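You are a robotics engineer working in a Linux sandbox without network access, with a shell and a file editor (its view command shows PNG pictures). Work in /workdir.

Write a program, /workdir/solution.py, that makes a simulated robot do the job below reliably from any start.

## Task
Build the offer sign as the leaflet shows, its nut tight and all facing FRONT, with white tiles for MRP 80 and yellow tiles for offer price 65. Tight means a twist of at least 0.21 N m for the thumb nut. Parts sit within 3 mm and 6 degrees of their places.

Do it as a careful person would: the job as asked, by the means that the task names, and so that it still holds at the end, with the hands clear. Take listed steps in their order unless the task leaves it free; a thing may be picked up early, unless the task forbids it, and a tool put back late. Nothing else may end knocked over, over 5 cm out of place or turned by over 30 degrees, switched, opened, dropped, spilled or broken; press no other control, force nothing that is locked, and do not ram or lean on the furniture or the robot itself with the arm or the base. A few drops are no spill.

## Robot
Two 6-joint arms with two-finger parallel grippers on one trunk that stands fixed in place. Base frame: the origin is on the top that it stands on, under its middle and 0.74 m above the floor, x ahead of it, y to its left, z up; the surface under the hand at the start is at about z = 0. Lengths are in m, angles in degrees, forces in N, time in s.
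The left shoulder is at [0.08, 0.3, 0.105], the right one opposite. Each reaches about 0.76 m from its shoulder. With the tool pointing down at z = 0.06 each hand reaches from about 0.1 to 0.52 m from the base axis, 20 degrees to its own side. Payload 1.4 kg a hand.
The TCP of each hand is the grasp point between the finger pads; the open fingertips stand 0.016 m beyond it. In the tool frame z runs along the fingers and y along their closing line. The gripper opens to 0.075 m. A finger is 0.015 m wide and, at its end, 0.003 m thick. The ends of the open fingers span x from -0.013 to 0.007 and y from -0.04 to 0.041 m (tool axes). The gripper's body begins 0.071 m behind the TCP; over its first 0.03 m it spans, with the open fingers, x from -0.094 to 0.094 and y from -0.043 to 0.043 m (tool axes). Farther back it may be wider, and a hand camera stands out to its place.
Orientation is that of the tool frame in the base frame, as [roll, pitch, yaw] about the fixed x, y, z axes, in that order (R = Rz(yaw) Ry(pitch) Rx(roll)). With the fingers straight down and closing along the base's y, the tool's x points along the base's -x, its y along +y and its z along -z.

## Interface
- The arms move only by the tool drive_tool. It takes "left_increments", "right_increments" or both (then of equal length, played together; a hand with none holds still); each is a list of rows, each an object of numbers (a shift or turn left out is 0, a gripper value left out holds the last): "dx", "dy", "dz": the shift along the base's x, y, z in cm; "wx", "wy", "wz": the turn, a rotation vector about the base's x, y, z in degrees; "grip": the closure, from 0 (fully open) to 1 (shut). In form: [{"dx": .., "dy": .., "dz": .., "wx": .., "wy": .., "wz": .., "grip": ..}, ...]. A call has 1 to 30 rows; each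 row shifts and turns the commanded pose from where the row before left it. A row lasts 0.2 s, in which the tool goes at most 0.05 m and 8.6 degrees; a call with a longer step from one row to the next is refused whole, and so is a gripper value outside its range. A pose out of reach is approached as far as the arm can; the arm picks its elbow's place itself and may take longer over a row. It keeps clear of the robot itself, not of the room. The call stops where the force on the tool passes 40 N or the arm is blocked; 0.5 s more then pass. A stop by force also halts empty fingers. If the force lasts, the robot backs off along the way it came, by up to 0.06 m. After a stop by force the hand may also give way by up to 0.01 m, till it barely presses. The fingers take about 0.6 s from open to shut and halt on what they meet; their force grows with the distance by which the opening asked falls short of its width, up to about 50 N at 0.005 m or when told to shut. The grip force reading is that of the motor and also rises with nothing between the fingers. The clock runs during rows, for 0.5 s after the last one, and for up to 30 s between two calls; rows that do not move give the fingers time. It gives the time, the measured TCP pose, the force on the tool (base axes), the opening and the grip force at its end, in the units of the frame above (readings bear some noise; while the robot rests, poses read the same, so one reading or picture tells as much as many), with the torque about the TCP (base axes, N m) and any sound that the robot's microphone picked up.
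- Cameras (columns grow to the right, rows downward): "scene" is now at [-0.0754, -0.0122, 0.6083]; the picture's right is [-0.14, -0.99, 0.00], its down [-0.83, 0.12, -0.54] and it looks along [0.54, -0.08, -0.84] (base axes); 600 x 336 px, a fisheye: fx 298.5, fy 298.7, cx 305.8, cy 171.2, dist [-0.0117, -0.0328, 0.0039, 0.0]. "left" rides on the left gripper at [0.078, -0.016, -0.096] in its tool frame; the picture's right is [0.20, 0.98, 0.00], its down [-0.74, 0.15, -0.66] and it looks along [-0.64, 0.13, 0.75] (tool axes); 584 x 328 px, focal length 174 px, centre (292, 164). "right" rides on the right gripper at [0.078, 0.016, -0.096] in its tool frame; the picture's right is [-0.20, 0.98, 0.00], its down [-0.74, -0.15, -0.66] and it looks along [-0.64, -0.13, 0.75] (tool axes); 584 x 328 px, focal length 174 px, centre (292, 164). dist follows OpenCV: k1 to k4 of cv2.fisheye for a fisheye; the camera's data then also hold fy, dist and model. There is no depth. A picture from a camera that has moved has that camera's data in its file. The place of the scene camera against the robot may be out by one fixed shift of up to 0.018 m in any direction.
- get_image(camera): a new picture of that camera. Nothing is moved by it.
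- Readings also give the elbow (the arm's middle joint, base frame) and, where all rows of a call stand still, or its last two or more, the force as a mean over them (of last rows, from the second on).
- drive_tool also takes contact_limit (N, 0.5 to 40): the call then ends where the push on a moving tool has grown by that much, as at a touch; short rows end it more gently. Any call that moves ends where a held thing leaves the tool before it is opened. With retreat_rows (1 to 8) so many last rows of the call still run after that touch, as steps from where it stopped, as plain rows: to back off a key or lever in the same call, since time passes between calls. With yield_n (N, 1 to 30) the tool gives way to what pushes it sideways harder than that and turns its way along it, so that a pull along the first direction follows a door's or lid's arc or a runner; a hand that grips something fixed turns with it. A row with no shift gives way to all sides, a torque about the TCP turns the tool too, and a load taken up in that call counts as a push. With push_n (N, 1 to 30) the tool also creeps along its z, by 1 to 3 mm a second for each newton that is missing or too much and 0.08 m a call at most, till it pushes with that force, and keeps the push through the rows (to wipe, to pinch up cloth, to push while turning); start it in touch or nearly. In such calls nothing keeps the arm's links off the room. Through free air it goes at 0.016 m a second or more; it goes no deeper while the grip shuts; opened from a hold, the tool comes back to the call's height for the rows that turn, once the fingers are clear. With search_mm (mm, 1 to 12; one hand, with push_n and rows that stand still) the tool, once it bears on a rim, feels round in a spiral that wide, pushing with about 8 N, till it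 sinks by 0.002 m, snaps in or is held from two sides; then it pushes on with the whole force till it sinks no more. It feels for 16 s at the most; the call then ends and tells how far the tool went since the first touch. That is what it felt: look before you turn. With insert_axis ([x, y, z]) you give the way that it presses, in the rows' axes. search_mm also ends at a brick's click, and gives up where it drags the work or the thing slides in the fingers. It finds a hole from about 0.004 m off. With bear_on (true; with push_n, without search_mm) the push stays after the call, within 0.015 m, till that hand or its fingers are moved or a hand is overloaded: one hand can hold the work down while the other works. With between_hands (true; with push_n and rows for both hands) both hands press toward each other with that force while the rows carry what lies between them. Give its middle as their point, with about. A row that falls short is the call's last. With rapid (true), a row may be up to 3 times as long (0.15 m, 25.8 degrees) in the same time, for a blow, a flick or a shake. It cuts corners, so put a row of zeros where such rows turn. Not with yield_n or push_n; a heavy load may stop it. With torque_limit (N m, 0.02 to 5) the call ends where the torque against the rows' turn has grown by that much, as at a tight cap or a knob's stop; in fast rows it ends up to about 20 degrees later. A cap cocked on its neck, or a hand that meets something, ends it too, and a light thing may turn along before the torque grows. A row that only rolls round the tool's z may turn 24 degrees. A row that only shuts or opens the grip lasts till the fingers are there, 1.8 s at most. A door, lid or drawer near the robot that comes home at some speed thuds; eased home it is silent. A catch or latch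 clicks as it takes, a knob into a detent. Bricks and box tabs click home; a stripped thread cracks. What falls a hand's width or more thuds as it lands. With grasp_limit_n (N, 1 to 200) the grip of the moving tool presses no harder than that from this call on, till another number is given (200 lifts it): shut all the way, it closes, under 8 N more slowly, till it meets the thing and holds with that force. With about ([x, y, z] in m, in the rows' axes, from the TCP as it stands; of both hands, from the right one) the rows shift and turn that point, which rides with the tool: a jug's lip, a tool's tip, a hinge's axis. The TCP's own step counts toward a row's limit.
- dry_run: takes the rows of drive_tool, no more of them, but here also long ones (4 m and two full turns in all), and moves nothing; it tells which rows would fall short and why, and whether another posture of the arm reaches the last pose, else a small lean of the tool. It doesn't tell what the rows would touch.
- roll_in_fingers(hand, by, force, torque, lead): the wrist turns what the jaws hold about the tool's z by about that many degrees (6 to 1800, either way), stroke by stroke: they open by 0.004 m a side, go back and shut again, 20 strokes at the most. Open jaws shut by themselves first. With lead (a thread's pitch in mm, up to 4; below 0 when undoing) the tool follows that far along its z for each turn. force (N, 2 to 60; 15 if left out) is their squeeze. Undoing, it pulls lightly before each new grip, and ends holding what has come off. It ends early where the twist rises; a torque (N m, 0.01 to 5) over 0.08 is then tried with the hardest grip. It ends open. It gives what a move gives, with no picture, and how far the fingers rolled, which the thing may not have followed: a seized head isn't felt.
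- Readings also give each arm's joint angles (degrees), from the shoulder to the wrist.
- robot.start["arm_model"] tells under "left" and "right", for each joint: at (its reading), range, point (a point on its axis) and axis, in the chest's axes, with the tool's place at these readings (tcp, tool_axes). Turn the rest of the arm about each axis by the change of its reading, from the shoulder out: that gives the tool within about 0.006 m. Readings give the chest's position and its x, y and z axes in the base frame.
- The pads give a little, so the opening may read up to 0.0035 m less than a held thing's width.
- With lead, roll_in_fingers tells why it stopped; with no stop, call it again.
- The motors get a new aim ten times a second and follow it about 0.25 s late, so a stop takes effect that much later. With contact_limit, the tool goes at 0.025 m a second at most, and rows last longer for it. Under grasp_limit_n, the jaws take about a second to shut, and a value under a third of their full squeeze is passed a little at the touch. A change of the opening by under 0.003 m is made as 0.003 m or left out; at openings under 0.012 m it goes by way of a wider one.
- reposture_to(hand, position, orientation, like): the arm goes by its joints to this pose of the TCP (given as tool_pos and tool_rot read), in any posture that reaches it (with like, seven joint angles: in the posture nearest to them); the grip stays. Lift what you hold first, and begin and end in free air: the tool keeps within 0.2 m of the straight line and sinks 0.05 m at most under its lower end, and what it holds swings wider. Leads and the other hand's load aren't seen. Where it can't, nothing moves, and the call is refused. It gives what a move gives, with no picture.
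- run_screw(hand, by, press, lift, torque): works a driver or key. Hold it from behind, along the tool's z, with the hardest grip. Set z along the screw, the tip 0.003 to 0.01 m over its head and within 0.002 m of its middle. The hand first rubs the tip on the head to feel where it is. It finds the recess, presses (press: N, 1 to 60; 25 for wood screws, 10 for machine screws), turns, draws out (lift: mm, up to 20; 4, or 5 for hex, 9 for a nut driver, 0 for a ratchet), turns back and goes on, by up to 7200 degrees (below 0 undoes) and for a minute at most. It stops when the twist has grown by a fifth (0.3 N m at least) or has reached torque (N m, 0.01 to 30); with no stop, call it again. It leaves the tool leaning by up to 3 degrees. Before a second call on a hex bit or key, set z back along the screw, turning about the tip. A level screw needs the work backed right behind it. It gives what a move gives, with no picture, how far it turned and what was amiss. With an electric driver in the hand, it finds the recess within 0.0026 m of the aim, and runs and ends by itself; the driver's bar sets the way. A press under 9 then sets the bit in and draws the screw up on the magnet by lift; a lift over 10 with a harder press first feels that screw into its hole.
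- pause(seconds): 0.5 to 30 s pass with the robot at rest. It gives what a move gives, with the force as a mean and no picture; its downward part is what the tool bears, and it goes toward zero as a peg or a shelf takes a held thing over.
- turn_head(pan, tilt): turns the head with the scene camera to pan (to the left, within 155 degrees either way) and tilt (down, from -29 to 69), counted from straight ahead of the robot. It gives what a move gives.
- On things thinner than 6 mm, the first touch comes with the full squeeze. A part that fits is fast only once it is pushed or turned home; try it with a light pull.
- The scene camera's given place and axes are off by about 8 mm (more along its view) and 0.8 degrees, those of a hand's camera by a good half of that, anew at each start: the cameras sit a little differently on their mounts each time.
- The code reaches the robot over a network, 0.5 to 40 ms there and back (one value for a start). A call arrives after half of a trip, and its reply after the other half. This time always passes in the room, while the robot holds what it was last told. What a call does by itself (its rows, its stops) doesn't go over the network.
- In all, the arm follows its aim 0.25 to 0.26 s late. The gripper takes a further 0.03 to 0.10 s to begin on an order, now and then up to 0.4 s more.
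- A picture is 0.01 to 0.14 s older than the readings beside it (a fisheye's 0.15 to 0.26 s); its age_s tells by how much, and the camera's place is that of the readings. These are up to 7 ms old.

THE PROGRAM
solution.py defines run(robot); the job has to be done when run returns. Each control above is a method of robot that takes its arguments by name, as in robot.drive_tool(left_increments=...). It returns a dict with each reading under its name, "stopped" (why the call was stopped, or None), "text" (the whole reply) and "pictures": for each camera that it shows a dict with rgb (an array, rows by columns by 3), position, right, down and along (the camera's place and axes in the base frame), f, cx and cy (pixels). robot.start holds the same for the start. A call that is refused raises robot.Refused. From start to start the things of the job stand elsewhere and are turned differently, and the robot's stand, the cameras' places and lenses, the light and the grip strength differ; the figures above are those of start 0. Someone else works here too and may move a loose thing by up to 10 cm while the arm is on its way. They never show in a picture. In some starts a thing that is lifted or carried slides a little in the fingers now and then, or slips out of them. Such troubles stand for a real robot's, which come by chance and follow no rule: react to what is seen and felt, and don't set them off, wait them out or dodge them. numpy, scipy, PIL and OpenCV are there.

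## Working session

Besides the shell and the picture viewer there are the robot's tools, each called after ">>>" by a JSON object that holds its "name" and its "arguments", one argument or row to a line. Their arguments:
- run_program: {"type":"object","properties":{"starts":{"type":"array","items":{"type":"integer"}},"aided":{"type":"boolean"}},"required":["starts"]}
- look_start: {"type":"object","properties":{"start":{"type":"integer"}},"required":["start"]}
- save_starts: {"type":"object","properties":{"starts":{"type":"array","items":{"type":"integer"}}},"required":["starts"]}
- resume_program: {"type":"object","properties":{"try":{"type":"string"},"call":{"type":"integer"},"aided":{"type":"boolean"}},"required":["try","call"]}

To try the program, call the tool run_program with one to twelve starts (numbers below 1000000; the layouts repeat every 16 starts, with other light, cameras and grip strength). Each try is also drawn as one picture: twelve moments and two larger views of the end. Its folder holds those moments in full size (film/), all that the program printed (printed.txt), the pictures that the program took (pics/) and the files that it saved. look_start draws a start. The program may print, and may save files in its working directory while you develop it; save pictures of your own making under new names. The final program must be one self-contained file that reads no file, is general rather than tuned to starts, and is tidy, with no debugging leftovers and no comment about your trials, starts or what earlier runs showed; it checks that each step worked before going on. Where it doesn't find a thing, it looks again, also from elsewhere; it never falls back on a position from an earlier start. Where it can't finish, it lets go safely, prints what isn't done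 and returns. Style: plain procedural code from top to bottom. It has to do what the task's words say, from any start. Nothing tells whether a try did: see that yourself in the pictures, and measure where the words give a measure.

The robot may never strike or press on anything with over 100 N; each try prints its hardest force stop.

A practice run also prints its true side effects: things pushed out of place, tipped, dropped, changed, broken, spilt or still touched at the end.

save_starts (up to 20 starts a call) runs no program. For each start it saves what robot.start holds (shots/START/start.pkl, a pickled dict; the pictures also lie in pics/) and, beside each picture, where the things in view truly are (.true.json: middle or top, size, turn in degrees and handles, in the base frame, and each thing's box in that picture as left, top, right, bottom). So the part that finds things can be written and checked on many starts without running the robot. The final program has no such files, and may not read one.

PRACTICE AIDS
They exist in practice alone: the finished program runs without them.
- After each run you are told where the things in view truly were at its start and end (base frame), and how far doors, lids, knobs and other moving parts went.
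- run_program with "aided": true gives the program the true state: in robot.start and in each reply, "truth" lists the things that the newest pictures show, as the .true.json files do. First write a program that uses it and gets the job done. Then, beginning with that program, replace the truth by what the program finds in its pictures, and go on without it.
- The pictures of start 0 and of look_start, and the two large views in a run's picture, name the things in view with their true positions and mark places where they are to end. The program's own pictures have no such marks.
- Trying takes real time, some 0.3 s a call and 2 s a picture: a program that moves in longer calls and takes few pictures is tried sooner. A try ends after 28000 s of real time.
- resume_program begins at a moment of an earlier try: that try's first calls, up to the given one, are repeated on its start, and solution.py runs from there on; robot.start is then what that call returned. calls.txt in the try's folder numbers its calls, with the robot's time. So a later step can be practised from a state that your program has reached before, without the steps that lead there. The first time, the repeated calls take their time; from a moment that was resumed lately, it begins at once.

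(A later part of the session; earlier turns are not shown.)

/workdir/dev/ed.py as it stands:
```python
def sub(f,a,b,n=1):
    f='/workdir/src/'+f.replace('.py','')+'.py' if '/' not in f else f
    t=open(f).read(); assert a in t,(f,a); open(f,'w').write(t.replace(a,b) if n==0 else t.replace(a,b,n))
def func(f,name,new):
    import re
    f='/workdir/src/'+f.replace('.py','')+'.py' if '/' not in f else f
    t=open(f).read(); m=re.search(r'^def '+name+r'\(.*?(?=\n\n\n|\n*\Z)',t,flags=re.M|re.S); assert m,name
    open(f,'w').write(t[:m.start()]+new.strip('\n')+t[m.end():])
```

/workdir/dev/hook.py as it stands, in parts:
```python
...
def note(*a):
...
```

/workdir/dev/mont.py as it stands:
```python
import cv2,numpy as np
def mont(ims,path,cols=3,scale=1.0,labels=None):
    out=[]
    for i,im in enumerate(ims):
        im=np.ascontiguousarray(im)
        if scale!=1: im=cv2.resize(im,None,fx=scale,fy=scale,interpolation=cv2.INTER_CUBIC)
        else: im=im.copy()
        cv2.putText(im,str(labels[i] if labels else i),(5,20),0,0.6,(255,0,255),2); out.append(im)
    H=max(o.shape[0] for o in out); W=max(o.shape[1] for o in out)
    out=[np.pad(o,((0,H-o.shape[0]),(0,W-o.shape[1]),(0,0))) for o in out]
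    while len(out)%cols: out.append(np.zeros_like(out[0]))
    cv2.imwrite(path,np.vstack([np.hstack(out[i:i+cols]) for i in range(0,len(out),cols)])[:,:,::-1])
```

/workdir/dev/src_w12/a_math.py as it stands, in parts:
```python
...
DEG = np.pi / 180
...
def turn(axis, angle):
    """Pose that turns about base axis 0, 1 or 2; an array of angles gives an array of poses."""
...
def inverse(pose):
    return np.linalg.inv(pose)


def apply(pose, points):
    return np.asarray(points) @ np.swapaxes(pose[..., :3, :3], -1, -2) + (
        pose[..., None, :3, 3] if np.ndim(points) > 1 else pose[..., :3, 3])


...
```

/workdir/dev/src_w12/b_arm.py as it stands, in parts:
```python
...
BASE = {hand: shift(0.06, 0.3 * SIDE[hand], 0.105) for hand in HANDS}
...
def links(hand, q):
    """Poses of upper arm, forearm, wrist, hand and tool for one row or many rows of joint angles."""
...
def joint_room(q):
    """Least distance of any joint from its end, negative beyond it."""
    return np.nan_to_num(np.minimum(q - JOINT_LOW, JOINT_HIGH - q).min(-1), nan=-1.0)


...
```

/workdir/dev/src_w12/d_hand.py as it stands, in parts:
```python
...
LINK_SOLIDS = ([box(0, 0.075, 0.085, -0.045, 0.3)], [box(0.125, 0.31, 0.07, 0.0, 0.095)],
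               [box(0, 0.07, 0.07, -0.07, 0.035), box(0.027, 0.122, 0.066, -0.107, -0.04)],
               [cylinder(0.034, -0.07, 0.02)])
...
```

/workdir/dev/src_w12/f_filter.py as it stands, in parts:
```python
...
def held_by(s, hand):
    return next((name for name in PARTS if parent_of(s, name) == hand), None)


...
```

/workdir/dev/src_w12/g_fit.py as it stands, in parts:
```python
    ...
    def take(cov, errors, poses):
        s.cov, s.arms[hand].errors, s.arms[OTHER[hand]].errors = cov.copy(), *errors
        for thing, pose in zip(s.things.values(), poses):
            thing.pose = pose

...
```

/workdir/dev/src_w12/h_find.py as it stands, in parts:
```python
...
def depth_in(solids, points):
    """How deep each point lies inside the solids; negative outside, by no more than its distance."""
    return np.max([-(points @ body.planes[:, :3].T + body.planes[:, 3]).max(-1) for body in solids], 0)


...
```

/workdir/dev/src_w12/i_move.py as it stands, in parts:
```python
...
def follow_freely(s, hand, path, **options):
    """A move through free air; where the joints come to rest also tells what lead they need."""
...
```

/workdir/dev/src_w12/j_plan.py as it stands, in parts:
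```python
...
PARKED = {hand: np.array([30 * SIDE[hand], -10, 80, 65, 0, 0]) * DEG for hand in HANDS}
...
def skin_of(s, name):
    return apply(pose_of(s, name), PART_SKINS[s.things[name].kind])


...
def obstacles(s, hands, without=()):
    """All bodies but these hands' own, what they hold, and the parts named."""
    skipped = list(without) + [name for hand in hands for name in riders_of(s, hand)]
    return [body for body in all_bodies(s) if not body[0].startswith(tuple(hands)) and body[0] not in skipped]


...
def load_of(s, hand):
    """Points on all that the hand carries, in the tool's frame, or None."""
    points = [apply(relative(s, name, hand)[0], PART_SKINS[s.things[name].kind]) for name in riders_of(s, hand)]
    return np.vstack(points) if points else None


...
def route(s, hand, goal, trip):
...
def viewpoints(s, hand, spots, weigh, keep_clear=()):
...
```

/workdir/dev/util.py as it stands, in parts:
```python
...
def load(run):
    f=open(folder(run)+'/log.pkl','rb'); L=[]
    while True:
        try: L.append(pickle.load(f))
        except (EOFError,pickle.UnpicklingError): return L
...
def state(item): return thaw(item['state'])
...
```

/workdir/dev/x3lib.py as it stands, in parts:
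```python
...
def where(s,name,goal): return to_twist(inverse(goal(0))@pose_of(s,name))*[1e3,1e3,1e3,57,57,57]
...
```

```bash
cd /workdir && ls src && cat src/j_plan.py
```

```text
a_math.py
b_arm.py
c_parts.py
d_hand.py
e_pic.py
f_filter.py
g_fit.py
h_find.py
i_move.py
j_plan.py
k_seek.py
l_hold.py
m_site.py
n_build.py
from i_move import *
# ---------------------------------------------------------------- room to move

AMPLE = 0.04  # a clearance beyond this counts for nothing more
ARM_BERTH = 0.025  # extra room that one arm leaves the other
PARKED = {hand: np.array([30 * SIDE[hand], -10, 80, 65, 0, 0]) * DEG for hand in HANDS}


def skin(solids, spacing):
    """Points spread over the surfaces of the solids."""
    points = []
    for body in solids:
        for a, b, c in body.corners[ConvexHull(body.corners).simplices]:
            count = int(3 * max(np.linalg.norm(b - a), np.linalg.norm(c - a), np.linalg.norm(c - b)) / spacing) + 1
            u, v = np.tril_indices(count + 1)
            points.append(a + np.outer(count - u, b - a) / count + np.outer(v, c - a) / count)
    corners = [body.corners for body in solids]
    points, kept = np.vstack(corners + points), []
    while len(points):
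        kept.append(points[0])
        points = points[np.linalg.norm(points - points[0], axis=1) > 0.75 * spacing]
    return np.array(kept)


FINGER_SKIN = np.vstack([FINGER_TIP, skin(FINGERS[1].solids, 0.012)])
HAND_SKINS = {hand: skin([BODY] + CAMERA_SOLIDS[hand], 0.016) for hand in HANDS}
LINK_SKINS = [skin(solids, spacing) for solids, spacing in zip(LINK_SOLIDS, (0.05, 0.045, 0.028, 0.03))]
LINK_SKINS[0] = LINK_SKINS[0][LINK_SKINS[0][:, 2] > 0.05]  # the shoulder itself can't give way
# Peaks could pass between the points of a link's skin, so they are met with its core.
PEAKS = {"header": np.linspace([-0.132, 0, HEADER_HEIGHT], [0.132, 0, HEADER_HEIGHT], 14), "foot": ROD_TOP * Z[None]}
LINK_CORES = [[cylinder(0.036, 0, 0.3)], *LINK_SOLIDS[1:]]
PART_SKINS = {kind: skin(part.solids, 0.014) for kind, part in MODELS.items()}


def skin_of(s, name):
    return apply(pose_of(s, name), PART_SKINS[s.things[name].kind])


def clearance(s, bodies, points, table=True):
    """Distance of each point from the bodies, the clutter and, unless it is left out, the table top."""
    flat = points.reshape(-1, 3)
    room = np.minimum(flat[:, 2], AMPLE) if table else np.full(len(flat), AMPLE)
    if s.clutter is not None:
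        cells = (flat - np.r_[GRID[0, 0], 0]) / (2 * CELL)
        room = np.minimum(room, ndimage.map_coordinates(s.clutter, cells.T, order=1, mode="nearest"))
    x, y, z = np.ascontiguousarray(flat.T)
    for name, pose, solids in bodies:
        corners, berth = apply(pose, np.vstack([body.corners for body in solids])), ARM_BERTH * name.startswith(HANDS)
        low, high = corners.min(0) - AMPLE - berth, corners.max(0) + AMPLE + berth
        near = np.flatnonzero((z < high[2]) & (z > low[2]) & (y < high[1]) & (y > low[1])
                              & (x < high[0]) & (x > low[0]))
        if len(near):
            room[near] = np.minimum(room[near], -depth_in(solids, apply(inverse(pose), flat[near])) - berth)
    return room.reshape(points.shape[:-1])


def obstacles(s, hands, without=()):
    """All bodies but these hands' own, what they hold, and the parts named."""
    skipped = list(without) + [name for hand in hands for name in riders_of(s, hand)]
    return [body for body in all_bodies(s) if not body[0].startswith(tuple(hands)) and body[0] not in skipped]


def arm_room(s, hand, q, width, bodies, load=None, leeway=0.0):
    """Least clearance of the arm and its load at each row of motor angles.

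    With a leeway, the fingertips count as that much farther from what is under them, and a little from the rest.
    """
    arm = s.arms[hand]
    poses = base_error(hand, arm.errors) @ np.array(links(hand, np.nan_to_num(q + joint_errors(hand, arm, q))))
    finger = FINGER_SKIN + [0, width / 2, 0]
    points = np.vstack([finger, finger * [1, -1, 1], HAND_SKINS[hand]])
    grip, credit = apply(poses[4], points), leeway * ramp(points[:, 2], -0.015, 0.005)
    room = (clearance(s, bodies, grip + np.outer(0.7 * credit, Z)) + 0.3 * credit).min(-1)
    limbs = np.concatenate([apply(pose, link) for pose, link in zip(poses, LINK_SKINS)], -2)
    others = [body for body in bodies if body[0] not in ("base", "unknown")]
    room = np.minimum(room, clearance(s, others, limbs).min(-1))
    peaks = [apply(pose, PEAKS[name]) for name, pose, _ in bodies if name in PEAKS]
    for pose, solids in zip(poses, LINK_CORES) if peaks else ():
        room = np.minimum(room, -depth_in(solids, apply(inverse(pose), np.vstack(peaks))).max(-1))
    if load is not None:
        load = apply(poses[4], load)
        room = np.minimum(room, clearance(s, bodies, load).min(-1))
        grip = np.concatenate([grip, load], -2)
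    own = -depth_in(LINK_SOLIDS[0], apply(inverse(poses[0]), grip)).max(-1) + 0.005
    outward = apply(turn(2, -np.nan_to_num(q[..., 0])) @ inverse(BASE[hand]) @ poses[3], np.zeros(3))[..., 0]
    return np.where((joint_room(q) < -0.2 * DEG) | (outward < 0.05), -1, np.minimum(room, own))


def load_of(s, hand):
    """Points on all that the hand carries, in the tool's frame, or None."""
    points = [apply(relative(s, name, hand)[0], PART_SKINS[s.things[name].kind]) for name in riders_of(s, hand)]
    return np.vstack(points) if points else None


def within_reach(s, hand, poses, pivot=np.zeros(3)):
    """Motor angles for tool poses; where the wrist can't bend far enough, the tool leans about the pivot instead."""
    q = motor_angles(s, hand, poses)
    for _ in range(10):
        excess = np.nan_to_num(np.maximum(q[..., 3] - JOINT_HIGH[3] + 0.1 * DEG, 0))
        if excess.max() < 0.1 * DEG:
            break
        centre = shift(*np.moveaxis(apply(poses, pivot), -1, 0)) @ turn(2, np.nan_to_num(q[..., 0]))
        poses = centre @ turn(1, -0.7 * excess) @ inverse(centre) @ poses
        q = motor_angles(s, hand, poses)
    return q


def leg_is_clear(s, hand, a, b, trip):
    """Whether the straight way between two sets of angles is clear; near the trip's ends less room will do."""
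    q = np.linspace(a, b, int(np.abs(b - a).max() / (2.5 * DEG)) + 2)
    needed = np.min([0.7 * room + 0.03 * trip.berth * np.abs(q - end).max(1) / DEG for end, room in trip.ends], 0)
    needed = np.minimum(needed, trip.berth)
    return all((arm_room(s, hand, q[k::3], s.arms[hand].width, trip.bodies, trip.load) > needed[k::3]).all()
               for k in range(min(3, len(q))))


def waypoints(s, hand, start, goal, trip):
    """Clear postures to pass through: first those straight above the ends, then random ones along the way."""
    above = within_reach(s, hand, raised(true_pose(s, hand, start), np.array([0.04, 0.09])))
    above = np.vstack([above, within_reach(s, hand, raised(true_pose(s, hand, goal), np.array([0.04, 0.09])))])
    mix, size = s.random.uniform(-0.1, 1.1, (400, 1)).clip(0, 1), s.random.uniform(0.1, 1.5, (400, 1))
    detours = size * s.random.normal([0, -25, -25, 0, 0, 0], [8, 8, 12, 14, 8, 15], (400, 6)) * DEG
    vias = np.clip(start + mix * (goal - start) + detours, JOINT_LOW + 2 * DEG, JOINT_HIGH - 2 * DEG)
    vias = vias[np.argsort(np.linalg.norm(vias - start, axis=1) + np.linalg.norm(vias - goal, axis=1))]
    vias = vias[arm_room(s, hand, vias, s.arms[hand].width, trip.bodies, trip.load) > trip.berth + 0.002]
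    return list(above[joint_room(above) > -0.2 * DEG]) + list(vias[::max(1, len(vias) // 50)])


def route(s, hand, goal, trip):
    """Motor angles that lead to the goal within the trip's berth, by way of up to two postures, or None."""
    start, outs, ins = s.arms[hand].q, [], []
    if leg_is_clear(s, hand, start, goal, trip):
        return [goal]
    for via in waypoints(s, hand, start, goal, trip):
        leaves, arrives = (leg_is_clear(s, hand, end, via, trip) for end in (start, goal))
        if leaves and arrives:
            return [via, via, goal]
        pairs = [(via, other) for other in ins[:2] + ins[2:][-2:]] * leaves
        pairs += [(other, via) for other in outs[:2] + outs[2:][-2:]] * arrives
        for first, second in pairs:
            if leg_is_clear(s, hand, first, second, trip):
                return [first, first, second, second, goal]
        outs, ins = outs + [via] * leaves, ins + [via] * arrives
    return None


def try_travel(s, hand, goal, pace=1.0):
    """Goes to the motor angles by the widest way, the slower the narrower it is; tells whether there is one."""
    ends, trip = np.array([s.arms[hand].q, goal]), SimpleNamespace(bodies=obstacles(s, [hand]), load=load_of(s, hand))
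    rooms = arm_room(s, hand, ends, s.arms[hand].width, trip.bodies, trip.load)
    trip.ends = list(zip(ends, np.minimum(rooms, rooms / 0.7) - 0.001))
    for trip.berth in (0.02, 0.014, 0.011, 0.009, 0.007) if rooms[1] > -0.005 else ():
        path = route(s, hand, goal, trip)
        if path is not None:
            follow_freely(s, hand, path, pace=np.clip(min(trip.berth, rooms[1]) / 0.02, 0.4, pace))
            return True
    return False


def travel(s, hand, goal, pace=1.0):
    if not any(try_travel(s, hand, goal, pace) for _ in range(3)):
        raise Setback(f"the {hand} arm finds no clear way")


def line_to(s, hand, goal, pivot=np.zeros(3), **options):
    """Takes the tool along a straight line to the goal."""
    start = pose_of(s, hand)
    twist = to_twist(inverse(start) @ goal)
    count = int(max(np.linalg.norm(twist[:3]) / 0.008, np.linalg.norm(twist[3:]) / (4 * DEG))) + 1
    poses = np.array([start @ from_twist(twist * k / count) for k in range(1, count + 1)])
    follow(s, hand, within_reach(s, hand, poses, pivot), **options)


def park(s, *hands):
    for hand in hands:
        if np.abs(s.arms[hand].q - PARKED[hand]).max() > 4 * DEG:
            travel(s, hand, PARKED[hand])


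def viewpoints(s, hand, spots, weigh, keep_clear=()):
    """Worth and motor angles of postures in which the hand's camera sees the spots; `weigh` rates lines of sight."""
    def angles(low, high):
        return s.random.uniform(low, high, 14000) * DEG

    arm, mount, middle = s.arms[hand], s.things[hand + " camera"].pose, spots.mean(0)
    azimuth = np.arctan2(*(middle - BASE[hand][:3, 3])[1::-1])
    eyes = (turn(2, azimuth + angles(-60, 60)) @ turn(1, angles(-75, 25)) @ turn(0, angles(-40, 40))
            @ turn(2, angles(-110, 110)) @ DOWN @ mount)
    sight = (eyes @ turn(0, angles(-5, 28)) @ turn(1, angles(-45, 45)))[:, :3, 2]
    distance = s.random.uniform(0.11, 0.4, len(eyes))
    eyes[:, :3, 3] = middle - distance[:, None] * sight
    q, seen = motor_angles(s, hand, eyes @ inverse(mount)), apply(inverse(eyes), spots)
    worth = weigh(sight) * (joint_room(q) > 4 * DEG) * (np.abs(q[:, 4]) < 42 * DEG) / (distance + 0.08)
    q, eyes, seen, worth = (values[worth > 0] for values in (q, eyes, seen, worth))
    shows = (np.abs(seen[..., 0]) < 1.4 * seen[..., 2]) & (np.abs(seen[..., 1]) < 0.85 * seen[..., 2])
    fingers = [(finger_offset(s, hand, side), FINGERS[side].solids) for side in FINGERS]
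    for pose, solids in [(np.eye(4), [BODY])] + fingers:
        shows &= ~hides(solids, (inverse(pose) @ mount)[:3, 3], apply(inverse(pose) @ mount, seen), 3 * MM)
    bodies, views = obstacles(s, [hand]), []
    for _, pose, solids in bodies:
        if depth_in(solids, apply(inverse(pose), middle)) > -0.25:
            shows &= ~hides(solids, (inverse(pose) @ eyes)[:, None, :3, 3], apply(inverse(pose), spots), -1 * MM)
    worth *= shows.mean(1) ** 2 / (1 + 0.06 * np.linalg.norm(q - arm.q, axis=1))
    ranked = np.argsort(-worth)[:(worth > 0).sum()]
    while len(ranked) and len(views) < 6:
        batch, ranked = ranked[:100], ranked[100:]
        clear = batch[arm_room(s, hand, q[batch], arm.width, bodies + list(keep_clear)) > 0.028]
        views += [(worth[k], hand, q[k]) for k in clear]
    return views


def go_to_view(s, hands, spots, weigh, keep_clear=()):
    """Brings the camera of one of the hands to where it sees the spots best; gives that hand, or None."""
    views = [view for hand in hands for view in viewpoints(s, hand, spots, weigh, keep_clear)]
    views.sort(key=lambda view: -view[0])
    return next((hand for _, hand, goal in views[:5] if try_travel(s, hand, goal)), None)
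```

```bash
cd /workdir && grep -n "arm_room\|try_travel\|travel(" src/*.py | grep -v "^src/j_plan" ; cat dev/t36.py; cat dev/ed.py; grep -n "def joint_room" -A6 src/*.py; grep -n "def links" -A14 src/*.py; grep -n "def note" -A6 src/*.py
```

```text
src/k_seek.py:124:            if try_travel(s, hand, posture * np.array([SIDE[hand], 1, 1, 1, SIDE[hand], SIDE[hand]])):
src/l_hold.py:68:    coming = arm_room(s, hand, q, kind.opening, bodies + [(name, end.pose, s.things[name].model.solids)], leeway=0.008)
src/l_hold.py:70:    leaving = arm_room(s, hand, q, kind.width, bodies, leeway=0.008)
src/l_hold.py:126:    travel(s, hand, within_reach(s, hand, tool(hover)))
src/l_hold.py:170:    travel(s, thing.parent, within_reach(s, thing.parent, pose @ inverse(thing.pose), thing.pose[:3, 3]), pace=0.7)
src/l_hold.py:216:    room = arm_room(s, thing.parent, q, HOLDS[thing.kind].opening, obstacles(s, [thing.parent]), leeway=0.008)
src/m_site.py:58:    return min(margin, arm_room(s, hand, q, HOLDS["nut"].opening, obstacles(s, HANDS, LOOSE)).min() / 0.015 - 0.4)
src/n_build.py:355:            cramped = arm_room(s, hand, arm.q, arm.width, obstacles(s, HANDS), load_of(s, hand)) < 0.008
from util import *
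def outward(hand,q): return apply(turn(2,-q[0])@inverse(BASE[hand])@links(hand,q)[3],np.zeros(3))[0]
print('1011 start', outward('right',np.array([116.2,-45.7,99.8,81.6,40.1,63.7])*DEG))
tot=0
for r in sorted(glob.glob('/workdir/runs/03[69]_start*')):
    r=r.split('/')[-1].replace('_start','/'); L=load(r); last=None; out=[]; s=None
    for i,x in enumerate(L):
        if x['state']: st=x
        if x['name']=='reposture_to' and last is not None:
            h=x['args']['hand']; q=backward(h,read_pose(last,h)); tot+=1
            nxt=L[i+1]['reply']; far=np.abs(backward(h,read_pose(nxt,h))-q).max()/DEG if h+'_tool_pos' in nxt else 0
            if joint_room(q)<-0.2*DEG or outward(h,q)<0.053: out.append(f"#{x['n']} j{joint_room(q)/DEG:.1f} o{outward(h,q)*1e3:.0f} far{far:.0f}")
        if 'left_tool_pos' in x['reply']: last=x['reply']
    print(r,'|'.join(out),flush=True)
print(tot)
def sub(f,a,b,n=1):
    f='/workdir/src/'+f.replace('.py','')+'.py' if '/' not in f else f
    t=open(f).read(); assert a in t,(f,a); open(f,'w').write(t.replace(a,b) if n==0 else t.replace(a,b,n))
def func(f,name,new):
    import re
    f='/workdir/src/'+f.replace('.py','')+'.py' if '/' not in f else f
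    t=open(f).read(); m=re.search(r'^def '+name+r'\(.*?(?=\n\n\n|\n*\Z)',t,flags=re.M|re.S); assert m,name
    open(f,'w').write(t[:m.start()]+new.strip('\n')+t[m.end():])
src/b_arm.py:56:def joint_room(q):
src/b_arm.py-57-    """Least distance of any joint from its end, negative beyond it."""
src/b_arm.py-58-    return np.nan_to_num(np.minimum(q - JOINT_LOW, JOINT_HIGH - q).min(-1), nan=-1.0)
src/b_arm.py-59-
src/b_arm.py-60-
src/b_arm.py-61-def weight_levers(hand, q):
src/b_arm.py-62-    """Lever arms with which the arm's weight loads each joint."""
src/b_arm.py:25:def links(hand, q):
src/b_arm.py-26-    """Poses of upper arm, forearm, wrist, hand and tool for one row or many rows of joint angles."""
src/b_arm.py-27-    q = np.moveaxis(q, -1, 0)
src/b_arm.py-28-    upper = BASE[hand] @ turn(2, q[0]) @ shift(SHOULDER, 0, 0) @ turn(1, q[1])
src/b_arm.py-29-    fore = upper @ shift(0, 0, UPPER_ARM) @ turn(1, q[2] - np.pi / 2)
src/b_arm.py-30-    wrist = fore @ shift(FOREARM[0], 0, FOREARM[1]) @ turn(1, q[3] - np.pi / 2)
src/b_arm.py-31-    stem = wrist @ shift(0, 0, -WRIST) @ turn(0, -q[4])
src/b_arm.py-32-    return upper, fore, wrist, stem, stem @ turn(2, -q[5]) @ TOOL
src/b_arm.py-33-
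src/b_arm.py-34-
src/b_arm.py-35-def forward(hand, q):
src/b_arm.py-36-    return links(hand, q)[-1]
src/b_arm.py-37-
src/b_arm.py-38-
src/b_arm.py-39-def backward(hand, pose):
```

```bash
cd /workdir && cat src/i_move.py
```

```text
from h_find import *
# ---------------------------------------------------------------- driving the arms
# The joints stick till the command leads them by STICTION, so each command is given that lead.

ROW_SHIFT, ROW_TURN = 0.04, 7.5 * DEG


def take_reading(s, reading):
    s.reading = reading
    for hand, arm in s.arms.items():
        q = backward(hand, read_pose(reading, hand))
        if np.abs(q - arm.q).max() > 0.08 * DEG:
            allow_for_move(s, hand, np.abs(q - arm.q).max())
            arm.slack = np.clip(arm.slack + (q - arm.q) / (0.2 * DEG), -1, 1)
        arm.q, arm.width = q, reading[hand + "_width"]


def rows_through(hand, aims, pace=1.0):
    """Rows for drive_tool that lead through the joint angles, each within a row's limits."""
    rows = []
    for a, b in zip(aims, aims[1:]):
        poses = forward(hand, np.linspace(a, b, 9))
        far = np.linalg.norm(np.diff(poses[:, :3, 3], axis=0), axis=1).max() / ROW_SHIFT
        turned = Rotation.from_matrix(poses[1:, :3, :3] @ inverse(poses[:-1, :3, :3])).magnitude().max() / ROW_TURN
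        count = int(8 * max(far, turned, np.abs(b - a).max() / 8 / ROW_TURN) / pace) + 2
        poses = forward(hand, np.linspace(a, b, count))
        shifts = 100 * np.diff(poses[:, :3, 3], axis=0)
        turns = Rotation.from_matrix(poses[1:, :3, :3] @ inverse(poses[:-1, :3, :3])).as_rotvec(degrees=True)
        rows += [dict(zip(("dx", "dy", "dz", "wx", "wy", "wz"), row)) for row in np.c_[shifts, turns].tolist()]
    return rows


def drive(s, hand, aims, pace=1.0, rest=1, retries=2, **options):
    """Commands the joint angles one after the other. Where the wrist meets its end, it goes on from there."""
    arm, load = s.arms[hand], held_by(s, hand)
    aims = np.array([arm.aim] + [np.clip(aim, JOINT_LOW - 0.5 * DEG, JOINT_HIGH + 0.5 * DEG) for aim in aims])
    rows = rows_through(hand, aims, pace) + [{} for _ in range(rest)]
    for first in range(0, len(rows), 30):
        take_reading(s, s.robot.drive_tool(**{hand + "_increments": rows[first:first + 30]}, **options))
        trouble = s.reading["stopped"] or ("out of reach" in s.reading["text"] and "out of reach")
        if s.reading["stopped"]:
            for each in s.arms.values():
                each.aim = each.q.copy()
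        elif trouble:
            arm.aim = arm.q + arm.sticks.mean(0)
        if load and arm.width < 0.003:
            forget(s, load)
            raise Setback(f"the {load} slipped out")
        if "joint 4 at its end" in s.reading["text"] and arm.q[3] > 0 and retries and not s.reading["stopped"]:
            arm.aim[3] = JOINT_HIGH[3] + 1.5 * DEG
            gaps = np.linalg.norm(aims - arm.q, axis=1)
            leg = np.argmin(gaps[:-1] + gaps[1:] - np.linalg.norm(np.diff(aims, axis=0), axis=1))
            return drive(s, hand, aims[leg + 1:], pace, rest, retries - 1, **options)
        if trouble:
            raise Setback(f"the {hand} arm stopped: {trouble}")
    arm.aim = aims[-1]


def set_opening(s, hand, opening, **options):
    take_reading(s, s.robot.drive_tool(**{hand + "_increments": [{"grip": float(1 - opening / OPEN)}]}, **options))


def relax(s, hand):
    """Takes the command back to where the arm is, so that it no longer presses on anything."""
    arm = s.arms[hand]
    drive(s, hand, [arm.q + arm.sticks.mean(0)], pace=0.3)


def with_lead(arm, path):
    """Commands that bring the sticking joints along the path."""
    if np.isnan(path).any():
        raise Setback("a pose is out of reach")
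    aims, at, lead = [], arm.q, arm.aim - arm.q
    for q in path:
        moves = np.abs(q - at) > 0.1 * DEG
        lead = np.where(moves, np.where(q > at, arm.sticks[1], arm.sticks[0]), lead)
        at = np.where(moves, q, at)
        aims.append(at + lead)
    return aims


def adjust_sticks(arm, change):
    """Corrects the leads that the joints need either way, as far as their friction can account for."""
    low, high = arm.sticks + change
    middle = np.clip((low + high) / 2, -1.3 * STICTION, 1.3 * STICTION)
    arm.sticks = middle + np.outer((-1, 1), np.clip((high - low) / 2, 0.5 * STICTION, 1.4 * STICTION))


JOINT_SETS = np.array(list(np.ndindex(*[2] * 6)), bool)[1:]


def settle(s, hand, goal, point, tolerance, tries=10):
    """Brings a frame that rides on the tool to the goal, within a tolerance for each of its six freedoms.

    No joint can be set finer than about a tenth of a degree, so each try moves as few of them as it can.
    """
    arm, extra = s.arms[hand], np.zeros(6)
    for attempt in range(tries + 1):
        error = to_twist(inverse(pose_of(s, hand) @ point) @ goal) / tolerance
        if np.abs(error).max() < 1 or attempt == tries:
            return np.abs(error).max()
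        slope = adjoint(inverse(point)) @ joint_twists(hand, arm.q) / tolerance[:, None]
        options = []
        for joints in JOINT_SETS:
            part, step = slope[:, joints], np.zeros(6)
            step[joints] = np.linalg.solve(part.T @ part + np.eye(joints.sum()) / (4 * DEG) ** 2, part.T @ error)
            step = np.clip(arm.q + step, JOINT_LOW, JOINT_HIGH + 0.3 * DEG) - arm.q
            scatter = (slope ** 2) @ (joints * (0.12 * DEG) ** 2)
            options.append((((error - slope @ step) ** 2 + scatter).sum() + 0.02 * joints.sum(), step))
        step = min(options, key=lambda option: option[0])[1]
        before, way = arm.q, (step > 0).astype(int)
        lead = np.where(step != 0, arm.sticks[way, range(6)] + extra * (extra * step > 0), arm.sticks.mean(0))
        drive(s, hand, [arm.q + step + lead], rest=2)
        moved = (arm.q - before) * np.sign(step) > 0.13 * DEG
        surprise = moved * np.clip(arm.aim - arm.q - arm.sticks[way, range(6)], -0.6 * DEG, 0.6 * DEG)
        adjust_sticks(arm, surprise * np.where(np.arange(2)[:, None] == way, 0.55, 0.15))
        extra = np.where(moved, 0, extra * (extra * step > 0) + 0.12 * DEG * np.sign(step))


def follow(s, hand, path, **options):
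    drive(s, hand, with_lead(s.arms[hand], path), **options)


def pin_command(s, hand):
    """Stops and long runs of rows leave it unsure where the command lies; a move on the spot sets it anew."""
    aim = np.clip(s.arms[hand].q, JOINT_LOW, JOINT_HIGH)
    pose = forward(hand, aim)
    angles = Rotation.from_matrix(pose[:3, :3]).as_euler("xyz", degrees=True)
    with suppress(s.robot.Refused):
        take_reading(s, s.robot.reposture_to(hand=hand, position=pose[:3, 3].tolist(), orientation=angles.tolist(),
                                             like=s.reading[hand + "_joint angles"]))
        s.arms[hand].aim = aim


def follow_freely(s, hand, path, **options):
    """A move through free air; where the joints come to rest also tells what lead they need."""
    arm = s.arms[hand]
    pin_command(s, hand)
    last = path[-1] - ([arm.q] + list(path))[-2]
    follow(s, hand, path, rest=2, **options)
    surprise = (np.abs(last) > DEG) * (arm.aim - arm.q - arm.sticks[1 * (last > 0), range(6)])
    adjust_sticks(arm, 0.5 * np.clip(surprise, -DEG, DEG))
```

```bash
cd /workdir && sed -n 335,420p src/n_build.py; cat dev/hook.py | head -60
```

```text
        s.nut_snug = False
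        raise Setback("the nut isn't tight on the rail")
    if not rail_is_square(s):
        raise Setback("the rail has turned with the nut")
    print(f"The nut is tight: the wrist reads {twist:.2f} N m.")


# ---------------------------------------------------------------- the job


def recover(s):
    """Frees both hands from whatever they are at; a carried part stays in the fingers."""
    for hand, arm in s.arms.items():
        if held_by(s, hand) == "foot":
            let_go_of_foot(s)
        if held_by(s, hand) == "rail" and parent_of(s, "nut") == "foot":
            let_go_of_rail(s)
        if not held_by(s, hand) and arm.width < 0.033:
            set_opening(s, hand, arm.width + 0.02)
        for _ in range(5):
            cramped = arm_room(s, hand, arm.q, arm.width, obstacles(s, HANDS), load_of(s, hand)) < 0.008
            if cramped and pose_of(s, hand)[2, 3] < 0.27:
                line_to(s, hand, raised(pose_of(s, hand), 0.03), pace=0.4)


def persist(s, action, *arguments):
    """Does an action, and after a setback of any kind does it again."""
    for attempt in range(8):
        try:
            if attempt:
                recover(s)
            return action(s, *arguments)
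        except Exception as setback:
            print(f"Setback: {setback}")
            note("SETBACK", setback, "" if isinstance(setback, Setback) else __import__("traceback").format_exc())
    raise Setback("the setbacks don't end")


def check_sign(s, steps):
    """Looks at the finished sign, and seats anew whatever has shifted in the rail."""
    for name, _, _ in steps[3:]:
        loosen(s, name, spread_of(0.3, 0.3, 1, 1, 0.3, 0.3))
    loosen(s, "rail", spread_of(0, 0, 0, 0, 0, 1))
    loosen(s, "foot", spread_of(1, 1, 0, 0, 0, 1))
    across = pose_of(s, "rail")[:3, 1]
    pic = inspect(s, np.vstack([skin_of(s, name)[::15] for name, _, _ in steps]), lambda sight: np.abs(sight @ across))
    note("final", *[inverse(seat) @ s.things[name].pose for name, _, seat in steps[1:]])
    if not fits_well(pic.fits["rail"]) or not fits_well(pic.fits["header"]):
        raise Setback("the sign can't be made out")
    if abs(yaw_of(s.things["rail"].pose)) > 4 * SQUARE:
        raise Setback("the rail has turned")
    for step in steps[3:]:
        if not is_seated(s, *step):
            mount(s, [step])


def clear_hands(s):
    recover(s)
    for hand in HANDS:
        if held_by(s, hand):
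            put_down(s, held_by(s, hand))
    park(s, *HANDS)


def build(s):
    persist(s, rouse)
    persist(s, survey)
    tiles = persist(s, read_tiles, PRICES)
    steps = [("column", "foot", shift(0, 0, FOOT_TOP)), ("rail", "foot", shift(0, 0, RAIL_SEAT)),
             ("nut", "foot", shift(0, 0, THREAD_START))]
    steps += [(name, "rail", shift(x, 0, SLOT_FLOOR)) for name, x in zip(tiles, SLOT_X)]
    steps += [("header", "rail", shift(0, 0, SLOT_FLOOR))]
    for k, job in enumerate(JOBS):
        checkpoint(s, f"step{k}")
        persist(s, mount, steps[k:])
        if job == "nut":
            persist(s, tighten_nut)
        s.jobs.remove(job)
    persist(s, check_sign, steps)


def run(robot):
    s = dev_state(robot)
    try:
        build(s)
        print("The sign is built.")
# ---- development logging
import pickle, copy, time
np.set_printoptions(precision=2,suppress=True,linewidth=200)
TN={'sign foot':'foot','price rail':'rail','sign column':'column','thumb nut':'nut','header board':'header'}
for _k,_n in enumerate(['zero','three','eight','five','six','seven']): TN[_n+' tile']='tile %d'%_k
U=np.array([1e3,1e3,1e3,57.3,57.3,57.3])
def truth_poses(truth):
    out={}
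    for t in truth or []:
        if t['name'] in TN:
            c=t['centre']; out[TN[t['name']]]=shift(c[0],c[1],c[2]-t['size'][2]/2)@turn(2,t['yaw']*DEG)
    return out
def freeze(s):
    st=copy.copy(s); st.robot=None; st.clutter=None; st.reading={a:b for a,b in st.reading.items() if a!='pictures'}
    st.things={a:SimpleNamespace(**{**vars(b),'model':None}) for a,b in st.things.items()}
    return pickle.dumps(st)
SPY=[None]
class Spy:
    def __init__(self,robot):
        self.robot=robot; self.carrying=False; self.start=robot.start; self.Refused=robot.Refused; self.n=0; self.s=None; self.truth={}; self.log=open('log.pkl','wb'); self.notes=open('notes.txt','w'); SPY[0]=self; self.t0=time.time()
    def __getattr__(self,name):
        def call(**k):
            state=freeze(self.s) if name=='get_image' and self.s is not None else None
            r=getattr(self.robot,name)(**k); self.n+=1
            self.truth.update(truth_poses(r.get('truth')))
            rr=dict(r)
            if rr.get('pictures'): rr['pictures']={c:{**p,'rgb':cv2.imencode('.png',p['rgb'])[1]} for c,p in rr['pictures'].items()}
            pickle.dump(dict(n=self.n,name=name,args=k,reply=rr,state=state),self.log); self.log.flush()
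            return r
        return call
def fitline(fits): return ' '.join(f"{n.replace('tile ','t')[:4]}:{f.share:.2f}{'' if fits_well(f) else '!'}" for n,f in fits.items() if f is not None)
def err(s,name):
    T=SPY[0] and SPY[0].truth.get(name)
    if T is None or name not in s.things: return None
    P=pose_of(s,name); return np.r_[(P[:3,3]-T[:3,3])*1e3,wrap(yaw_of(P)-yaw_of(T))/DEG*(name not in ROUND)].round(1)
def short(s,h):
    r=s.reading; return f"F={np.array(r.get(h+'_mean force',r[h+'_wrist_force'])).round(1)} T={r[h+'_ft_torque']} w={r[h+'_width']*1e3:.1f}"
def note(*a):
    out=[]
    if SPY[0] is None and not __import__('os').environ.get('V'): return
    for x in a:
        if isinstance(x,SimpleNamespace) and hasattr(x,'fits'): out.append('   look '+x.camera[:5]+' '+fitline(x.fits))
        elif isinstance(x,SimpleNamespace) and hasattr(x,'arms'):
            if len(a)>1 and isinstance(a[1],str) and a[1] in PARTS: out.append(f'err {err(x,a[1])}')
            if len(a)>1 and isinstance(a[1],str) and a[1] in HANDS: out.append(short(x,a[1]))
        elif isinstance(x,np.ndarray) and x.shape==(6,): out.append(str((x*U).round(1)))
        elif isinstance(x,np.ndarray) and x.shape==(4,4): out.append(str((to_twist(x)*U).round(1)))
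        elif isinstance(x,float): out.append(f'{x:.3g}')
        else: out.append(str(x))
    p=SPY[0]
    if p is None: print(*out)
    else: print(f'#{p.n} {time.time()-p.t0:.0f}s',*out,file=p.notes,flush=True)
def checkpoint(s,label):
    open(f'ck_{label}.pkl','wb').write(pickle.dumps((freeze(s),s.robot.n,s.robot.truth))); note('CHECKPOINT',label)
def thaw(data):
    s=pickle.loads(data)
    for t in s.things.values(): t.model=MODELS.get(t.kind)
    for k,v in dict(lookalikes=[],jobs=list(JOBS)).items(): vars(s).setdefault(k,v)
    if np.ndim(s.heights): s.clutter=2*CELL*(ndimage.distance_transform_edt(s.heights[...,None]<=np.arange(60)*2*CELL)-0.5)
    return s
```

```bash
cd /workdir/dev && cp -r ../src src_w13 && python - <<'EOF'
from ed import *
sub('j_plan','''ARM_BERTH = 0.025  # extra room that one arm leaves the other
''','''ARM_BERTH = 0.025  # extra room that one arm leaves the other
LEAST_OUTREACH = 0.05  # with the wrist nearer to the arm's first axis, the arm can't follow a path of the tool
''')
sub('j_plan','def arm_room(s, hand, q, width, bodies, load=None, leeway=0.0):','def free_room(s, hand, q, width, bodies, load=None, leeway=0.0):')
sub('j_plan','''    own = -depth_in(LINK_SOLIDS[0], apply(inverse(poses[0]), grip)).max(-1) + 0.005
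    outward = apply(turn(2, -np.nan_to_num(q[..., 0])) @ inverse(BASE[hand]) @ poses[3], np.zeros(3))[..., 0]
    return np.where((joint_room(q) < -0.2 * DEG) | (outward < 0.05), -1, np.minimum(room, own))
''','''    return np.minimum(room, -depth_in(LINK_SOLIDS[0], apply(inverse(poses[0]), grip)).max(-1) + 0.005)


def outreach(hand, q):
    """How far the wrist stands out from the arm's first axis."""
    q = np.nan_to_num(q)
    return apply(turn(2, -q[..., 0]) @ inverse(BASE[hand]) @ links(hand, q)[3], np.zeros(3))[..., 0]


def arm_room(s, hand, q, width, bodies, load=None, leeway=0.0):
    """The free room, or -1 in postures that the arm isn't to take."""
    allowed = (joint_room(q) > -0.2 * DEG) & (outreach(hand, q) > LEAST_OUTREACH)
    return np.where(allowed, free_room(s, hand, q, width, bodies, load, leeway), -1)
''')
func('j_plan','leg_is_clear','''
def leg_is_clear(s, hand, a, b, trip):
    """Whether the straight way between two sets of angles is clear; near the trip's ends less room will do."""
    arm, q = s.arms[hand], np.linspace(a, b, int(np.abs(b - a).max() / (2.5 * DEG)) + 2)
    if outreach(hand, q).min() < min(LEAST_OUTREACH, outreach(hand, arm.q) - 0.002):
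        return False
    needed = np.min([0.7 * room + 0.03 * trip.berth * np.abs(q - end).max(1) / DEG for end, room in trip.ends], 0)
    needed = np.minimum(needed, trip.berth)
    return all((free_room(s, hand, q[k::3], arm.width, trip.bodies, trip.load) > needed[k::3]).all()
               for k in range(min(3, len(q))))
''')
func('j_plan','try_travel','''
def try_travel(s, hand, goal, pace=1.0):
    """Goes to the motor angles by the widest way, the slower the narrower it is; tells whether there is one."""
    arm, trip = s.arms[hand], SimpleNamespace(bodies=obstacles(s, [hand]), load=load_of(s, hand))
    rooms = np.array([free_room(s, hand, arm.q, arm.width, trip.bodies, trip.load),
                      arm_room(s, hand, goal, arm.width, trip.bodies, trip.load)])
    rooms[0] < 0.002 and note("tight start", hand, float(rooms[0] * 1e3), float(rooms[1] * 1e3))
    trip.ends = list(zip((arm.q, goal), np.minimum(rooms, rooms / 0.7) - 0.001))
    for trip.berth in (0.02, 0.014, 0.011, 0.009, 0.007) if rooms[1] > -0.005 else ():
        path = route(s, hand, goal, trip)
        if path is not None:
            follow_freely(s, hand, path, pace=np.clip(min(trip.berth, rooms[1]) / 0.02, 0.4, pace))
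            return True
    return False
''')
sub('n_build','cramped = arm_room(','cramped = free_room(')
EOF
cd /workdir && cat final.py build.py; sed -n 60,100p dev/hook.py
```

```text
import glob, re, ast, collections, sys
parts = [re.sub(r'^from [a-z]_\w+ import \*\n', '', open(f).read(), flags=re.M).strip('\n') for f in sorted(glob.glob('/workdir/src/[a-z]_*.py'))]
t = '\n\n\n'.join(parts) + '\n'
t = re.sub(r'^ +(?:note|checkpoint)\(.*\n', '', t, flags=re.M).replace('dev_state(', 'new_state(')
t = re.sub(r'\n{4,}', '\n\n\n', t)
open(sys.argv[1] if len(sys.argv) > 1 else '/workdir/solution.py', 'w').write(t)
tree = ast.parse(t)
loads = collections.Counter(n.id for n in ast.walk(tree) if isinstance(n, ast.Name) and isinstance(n.ctx, ast.Load))
for n in tree.body:
    names = [n.name] if isinstance(n, ast.FunctionDef) else [x.id for tg in getattr(n, 'targets', []) for x in ast.walk(tg) if isinstance(x, ast.Name)]
    for name in names:
        if not loads[name] and name != 'run': print('unused global', name)
for f in ast.walk(tree):
    if isinstance(f, ast.FunctionDef):
        used = {n.id for n in ast.walk(f) if isinstance(n, ast.Name) and isinstance(n.ctx, ast.Load)}
        made = {n.id for n in ast.walk(f) if isinstance(n, ast.Name) and isinstance(n.ctx, ast.Store)} | {a.arg for a in f.args.args}
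        if made - used - {'_'}: print('unused in', f.name, made - used - {'_'})
print(len(t.splitlines()), 'lines;', sum(len(l) > 120 for l in t.splitlines()), 'over 120')
import sys,glob,re
# usage: build.py [extra dev files...]   concatenates src modules (+ dev files) into solution.py
def strip(t): return re.sub(r'^from (?:[a-z]_\w+|util|hook) import \*\n','',t,flags=re.M)
parts=[strip(open(f).read()).strip('\n') for f in sorted(glob.glob('/workdir/src/[a-z]_*.py'))+sys.argv[1:]]
open('/workdir/solution.py','w').write('\n\n\n'.join(parts)+'\n')
    return s
def restore(robot,run,label):
    import glob
    data,n,truth=pickle.load(open(glob.glob(f'/workdir/runs/{run}/ck_{label}.pkl')[0],'rb'))
    s=thaw(data); s.robot=Spy(robot); s.robot.n=n; s.robot.truth=truth; s.robot.s=s
    return s
def dev_state(robot):
    robot=Spy(robot); s=new_state(robot); robot.s=s; return s
```

```bash
cd /workdir/dev && python - <<'EOF'
from ed import *
sub('j_plan','''    rooms[0] < 0.002 and note("tight start", hand, float(rooms[0] * 1e3), float(rooms[1] * 1e3))
''','''    note("trip", hand, float(rooms[0] * 1e3), float(rooms[1] * 1e3), float(outreach(hand, arm.q) * 1e3))
''')
EOF
cat util.py; cat n.sh; cat chk.py; ls -t | head -20; ls ../runs | tail -22
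```

```text
import sys,pickle,time,glob,re,os
from mont import mont
_src=[re.sub(r'^from (?:[a-z]_\w+) import \*\n','',open(f).read(),flags=re.M) for f in sorted(glob.glob('/workdir/src/[a-z]_*.py'))+['/workdir/dev/hook.py']]
for _f,_t in zip(sorted(glob.glob('/workdir/src/[a-z]_*.py'))+['/workdir/dev/hook.py'],_src): exec(compile(('\n' if 'a_math' not in _f and 'hook' not in _f else '')+_t,_f,'exec'))
def overlay(pic,fits,scale=2):
    im=cv2.resize(pic.rgb.astype(np.uint8),None,fx=scale,fy=scale,interpolation=cv2.INTER_CUBIC)
    for n,f in fits.items():
        if f is None: continue
        ok=fits_well(f)
        for p,g in zip(f.edges.pixel,f.found):
            p=(p+0.5)*scale-0.5
            cv2.circle(im,(int(p[0]*16),int(p[1]*16)),max(16,scale*5),((0,255,255) if g else (0,0,255)) if ok else ((255,160,0) if g else (255,0,255)),-1,cv2.LINE_AA,4)
    return im
def folder(run):
    run=str(run); a,_,b=run.partition('/')
    return sorted(glob.glob(f'/workdir/runs/{int(a):03d}_start{b or "*"}'))[0]
def load(run):
    f=open(folder(run)+'/log.pkl','rb'); L=[]
    while True:
        try: L.append(pickle.load(f))
        except (EOFError,pickle.UnpicklingError): return L
def picture(item):
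    (c,p),=item['reply']['pictures'].items(); return c,{**p,'rgb':cv2.imdecode(p['rgb'],1)}
def state(item): return thaw(item['state'])
def ck(run,label): return thaw(pickle.load(open(folder(run)+f'/ck_{label}.pkl','rb'))[0])
#!/bin/bash
# n.sh run start [from to]
f=$(ls -d /workdir/runs/0*$1_start$2)/notes.txt
if [ -z "$3" ]; then grep -v "look\|found\|read tile\|CHECK\|slid\|pushed\|stroke [a-z]* -75 0.[01]" $f | sed 's/  */ /g' | cut -c1-150
else awk -v a=$3 -v b=$4 '{n=substr($1,2)+0; if(n>=a&&n<=b)print}' $f | sed 's/  */ /g' | cut -c1-170; fi
import glob,re,sys
# one line a start: time, calls, setbacks, failed dips
for f in sorted(glob.glob(f'/workdir/runs/{int(sys.argv[1]):03d}_start*/notes.txt')):
    T=[re.sub(' +',' ',x) for x in open(f)]
    print(f.split('/')[-2][9:],T[-1].split()[0],'notin',' '.join(re.search(r'#(\d+) \S+ NOT IN (\w{3})',x).expand(r'\2\1') for x in T if 'NOT IN' in x),'| foot',''.join(x.split()[2][0] for x in T if re.search('PUSH|SLIDE',x)),'| margins',min(float(re.search(r'(left|right) (\S+)',x)[2]) for x in T if 'PICK' in x))
src_w13
t36.py
t35.py
src_w12
final_038.py
ends.py
t33.py
t34.py
chk.py
t32.py
t31.py
t30.py
t29.py
t28.py
t27.py
t26.py
t25.py
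t24.py
src_w11
t23.py
037_start89
037_start96
038_start1000
038_start1001
038_start1002
038_start1003
038_start1004
038_start1005
038_start1006
038_start1007
038_start1008
038_start1009
038_start1010
038_start1011
039_start100
039_start1004
039_start101
039_start1011
039_start102
039_start103
039_start108
039_start99
```

```bash
cd /workdir/dev && cat > t37.py <<'EOF'
from util import *
L=load('39/1011')
sts=[state(x) for x in L if x['state']]
sts=[s for s in sts if held_by(s,'left')=='header' or held_by(s,'right')=='header']
print(len(sts),[ (held_by(s,'left'),held_by(s,'right')) for s in sts[:1]])
q0=np.array([116.2,-45.7,99.8,81.6,40.1,63.7])*DEG
print('outreach',outreach('right',q0))
paths=[]
def follow_freely(s,hand,path,**k): paths.append(path)
rng=np.random.default_rng(0)
for s in sts[::2][:6]:
    if held_by(s,'right'): continue
    s.arms['right'].q=q0.copy()
    b=obstacles(s,['right'])
    print('start room',free_room(s,'right',q0,s.arms['right'].width,b))
    spots=skin_of(s,'header')[::15]
    goals=[v[2] for v in viewpoints(s,'right',spots,lambda sight: np.ones(len(sight)))][:4]+[PARKED['right']]
    for g in goals:
        paths.clear(); t=time.time(); ok=try_travel(s,'right',g)
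        if ok:
            P=[q0]+paths[0]; q=np.vstack([np.linspace(a,c,40) for a,c in zip(P,P[1:])])
            print('  ',len(P),'min room %.1f'%(1e3*free_room(s,'right',q,s.arms['right'].width,b).min()),'min out %.0f'%(1e3*outreach('right',q).min()),'%.1fs'%(time.time()-t))
        else: print('   none')
EOF
python t37.py
```

```text
10 [('header', None)]
outreach 0.04601770992918083
start room 0.030777617661182137Traceback (most recent call last):
  File "/workdir/dev/t37.py", line 19, in <module>
    paths.clear(); t=time.time(); ok=try_travel(s,'right',g)
                                     ~~~~~~~~~~^^^^^^^^^^^^^
  File "/workdir/src/j_plan.py", line 170, in try_travel
    follow_freely(s, hand, path, pace=np.clip(min(trip.berth, rooms[1]) / 0.02, 0.4, pace))
    ~~~~~~~~~~~~~^^^^^^^^^^^^^^^^^^^^^^^^^^^^^^^^^^^^^^^^^^^^^^^^^^^^^^^^^^^^^^^^^^^^^^^^^^
  File "/workdir/src/i_move.py", line 138, in follow_freely
    pin_command(s, hand)
    ~~~~~~~~~~~^^^^^^^^^
  File "/workdir/src/i_move.py", line 129, in pin_command
    with suppress(s.robot.Refused):
                  ^^^^^^^^^^^^^^^
AttributeError: 'NoneType' object has no attribute 'Refused'
```

```bash
cd /workdir/dev && sed -i 's/^rng=np.random.default_rng(0)/import util; util.follow_freely=follow_freely/' t37.py && python t37.py
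```

```text
10 [('header', None)]
outreach 0.04601770992918083
start room 0.030777617661182137
   2 min room 26.0 min out 46 0.0s
   4 min room 24.7 min out 44 0.1s
   6 min room 22.3 min out 44 0.2s
   4 min room 20.7 min out 46 0.2s
   6 min room 14.8 min out 46 1.4s
start room 0.030631766966253464
   6 min room 23.4 min out 44 0.3s
   6 min room 13.5 min out 44 0.4s
   2 min room 30.6 min out 46 0.0s
   6 min room 15.4 min out 46 0.8s
   6 min room 14.6 min out 44 1.6s
start room 0.030667815559461624
   2 min room 28.4 min out 46 0.0s
   2 min room 30.5 min out 46 0.0s
   2 min room 25.7 min out 46 0.0s
   2 min room 30.7 min out 46 0.0s
   6 min room 19.5 min out 44 1.6s
start room 0.027529755472523752
   2 min room 27.5 min out 46 0.0s
   2 min room 27.5 min out 46 0.0s
   2 min room 27.5 min out 46 0.0s
   4 min room 24.0 min out 46 0.4s
   6 min room 22.2 min out 44 0.5s
start room 0.02776620803874557
   2 min room 27.8 min out 46 0.0s
   2 min room 27.8 min out 46 0.0s
   2 min room 27.4 min out 46 0.0s
   2 min room 27.8 min out 46 0.0s
   6 min room 22.5 min out 44 1.6s
```

```bash
cd /workdir && python build.py dev/hook.py && python -c "import ast;ast.parse(open('solution.py').read())"
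```

```text
(no output)
```

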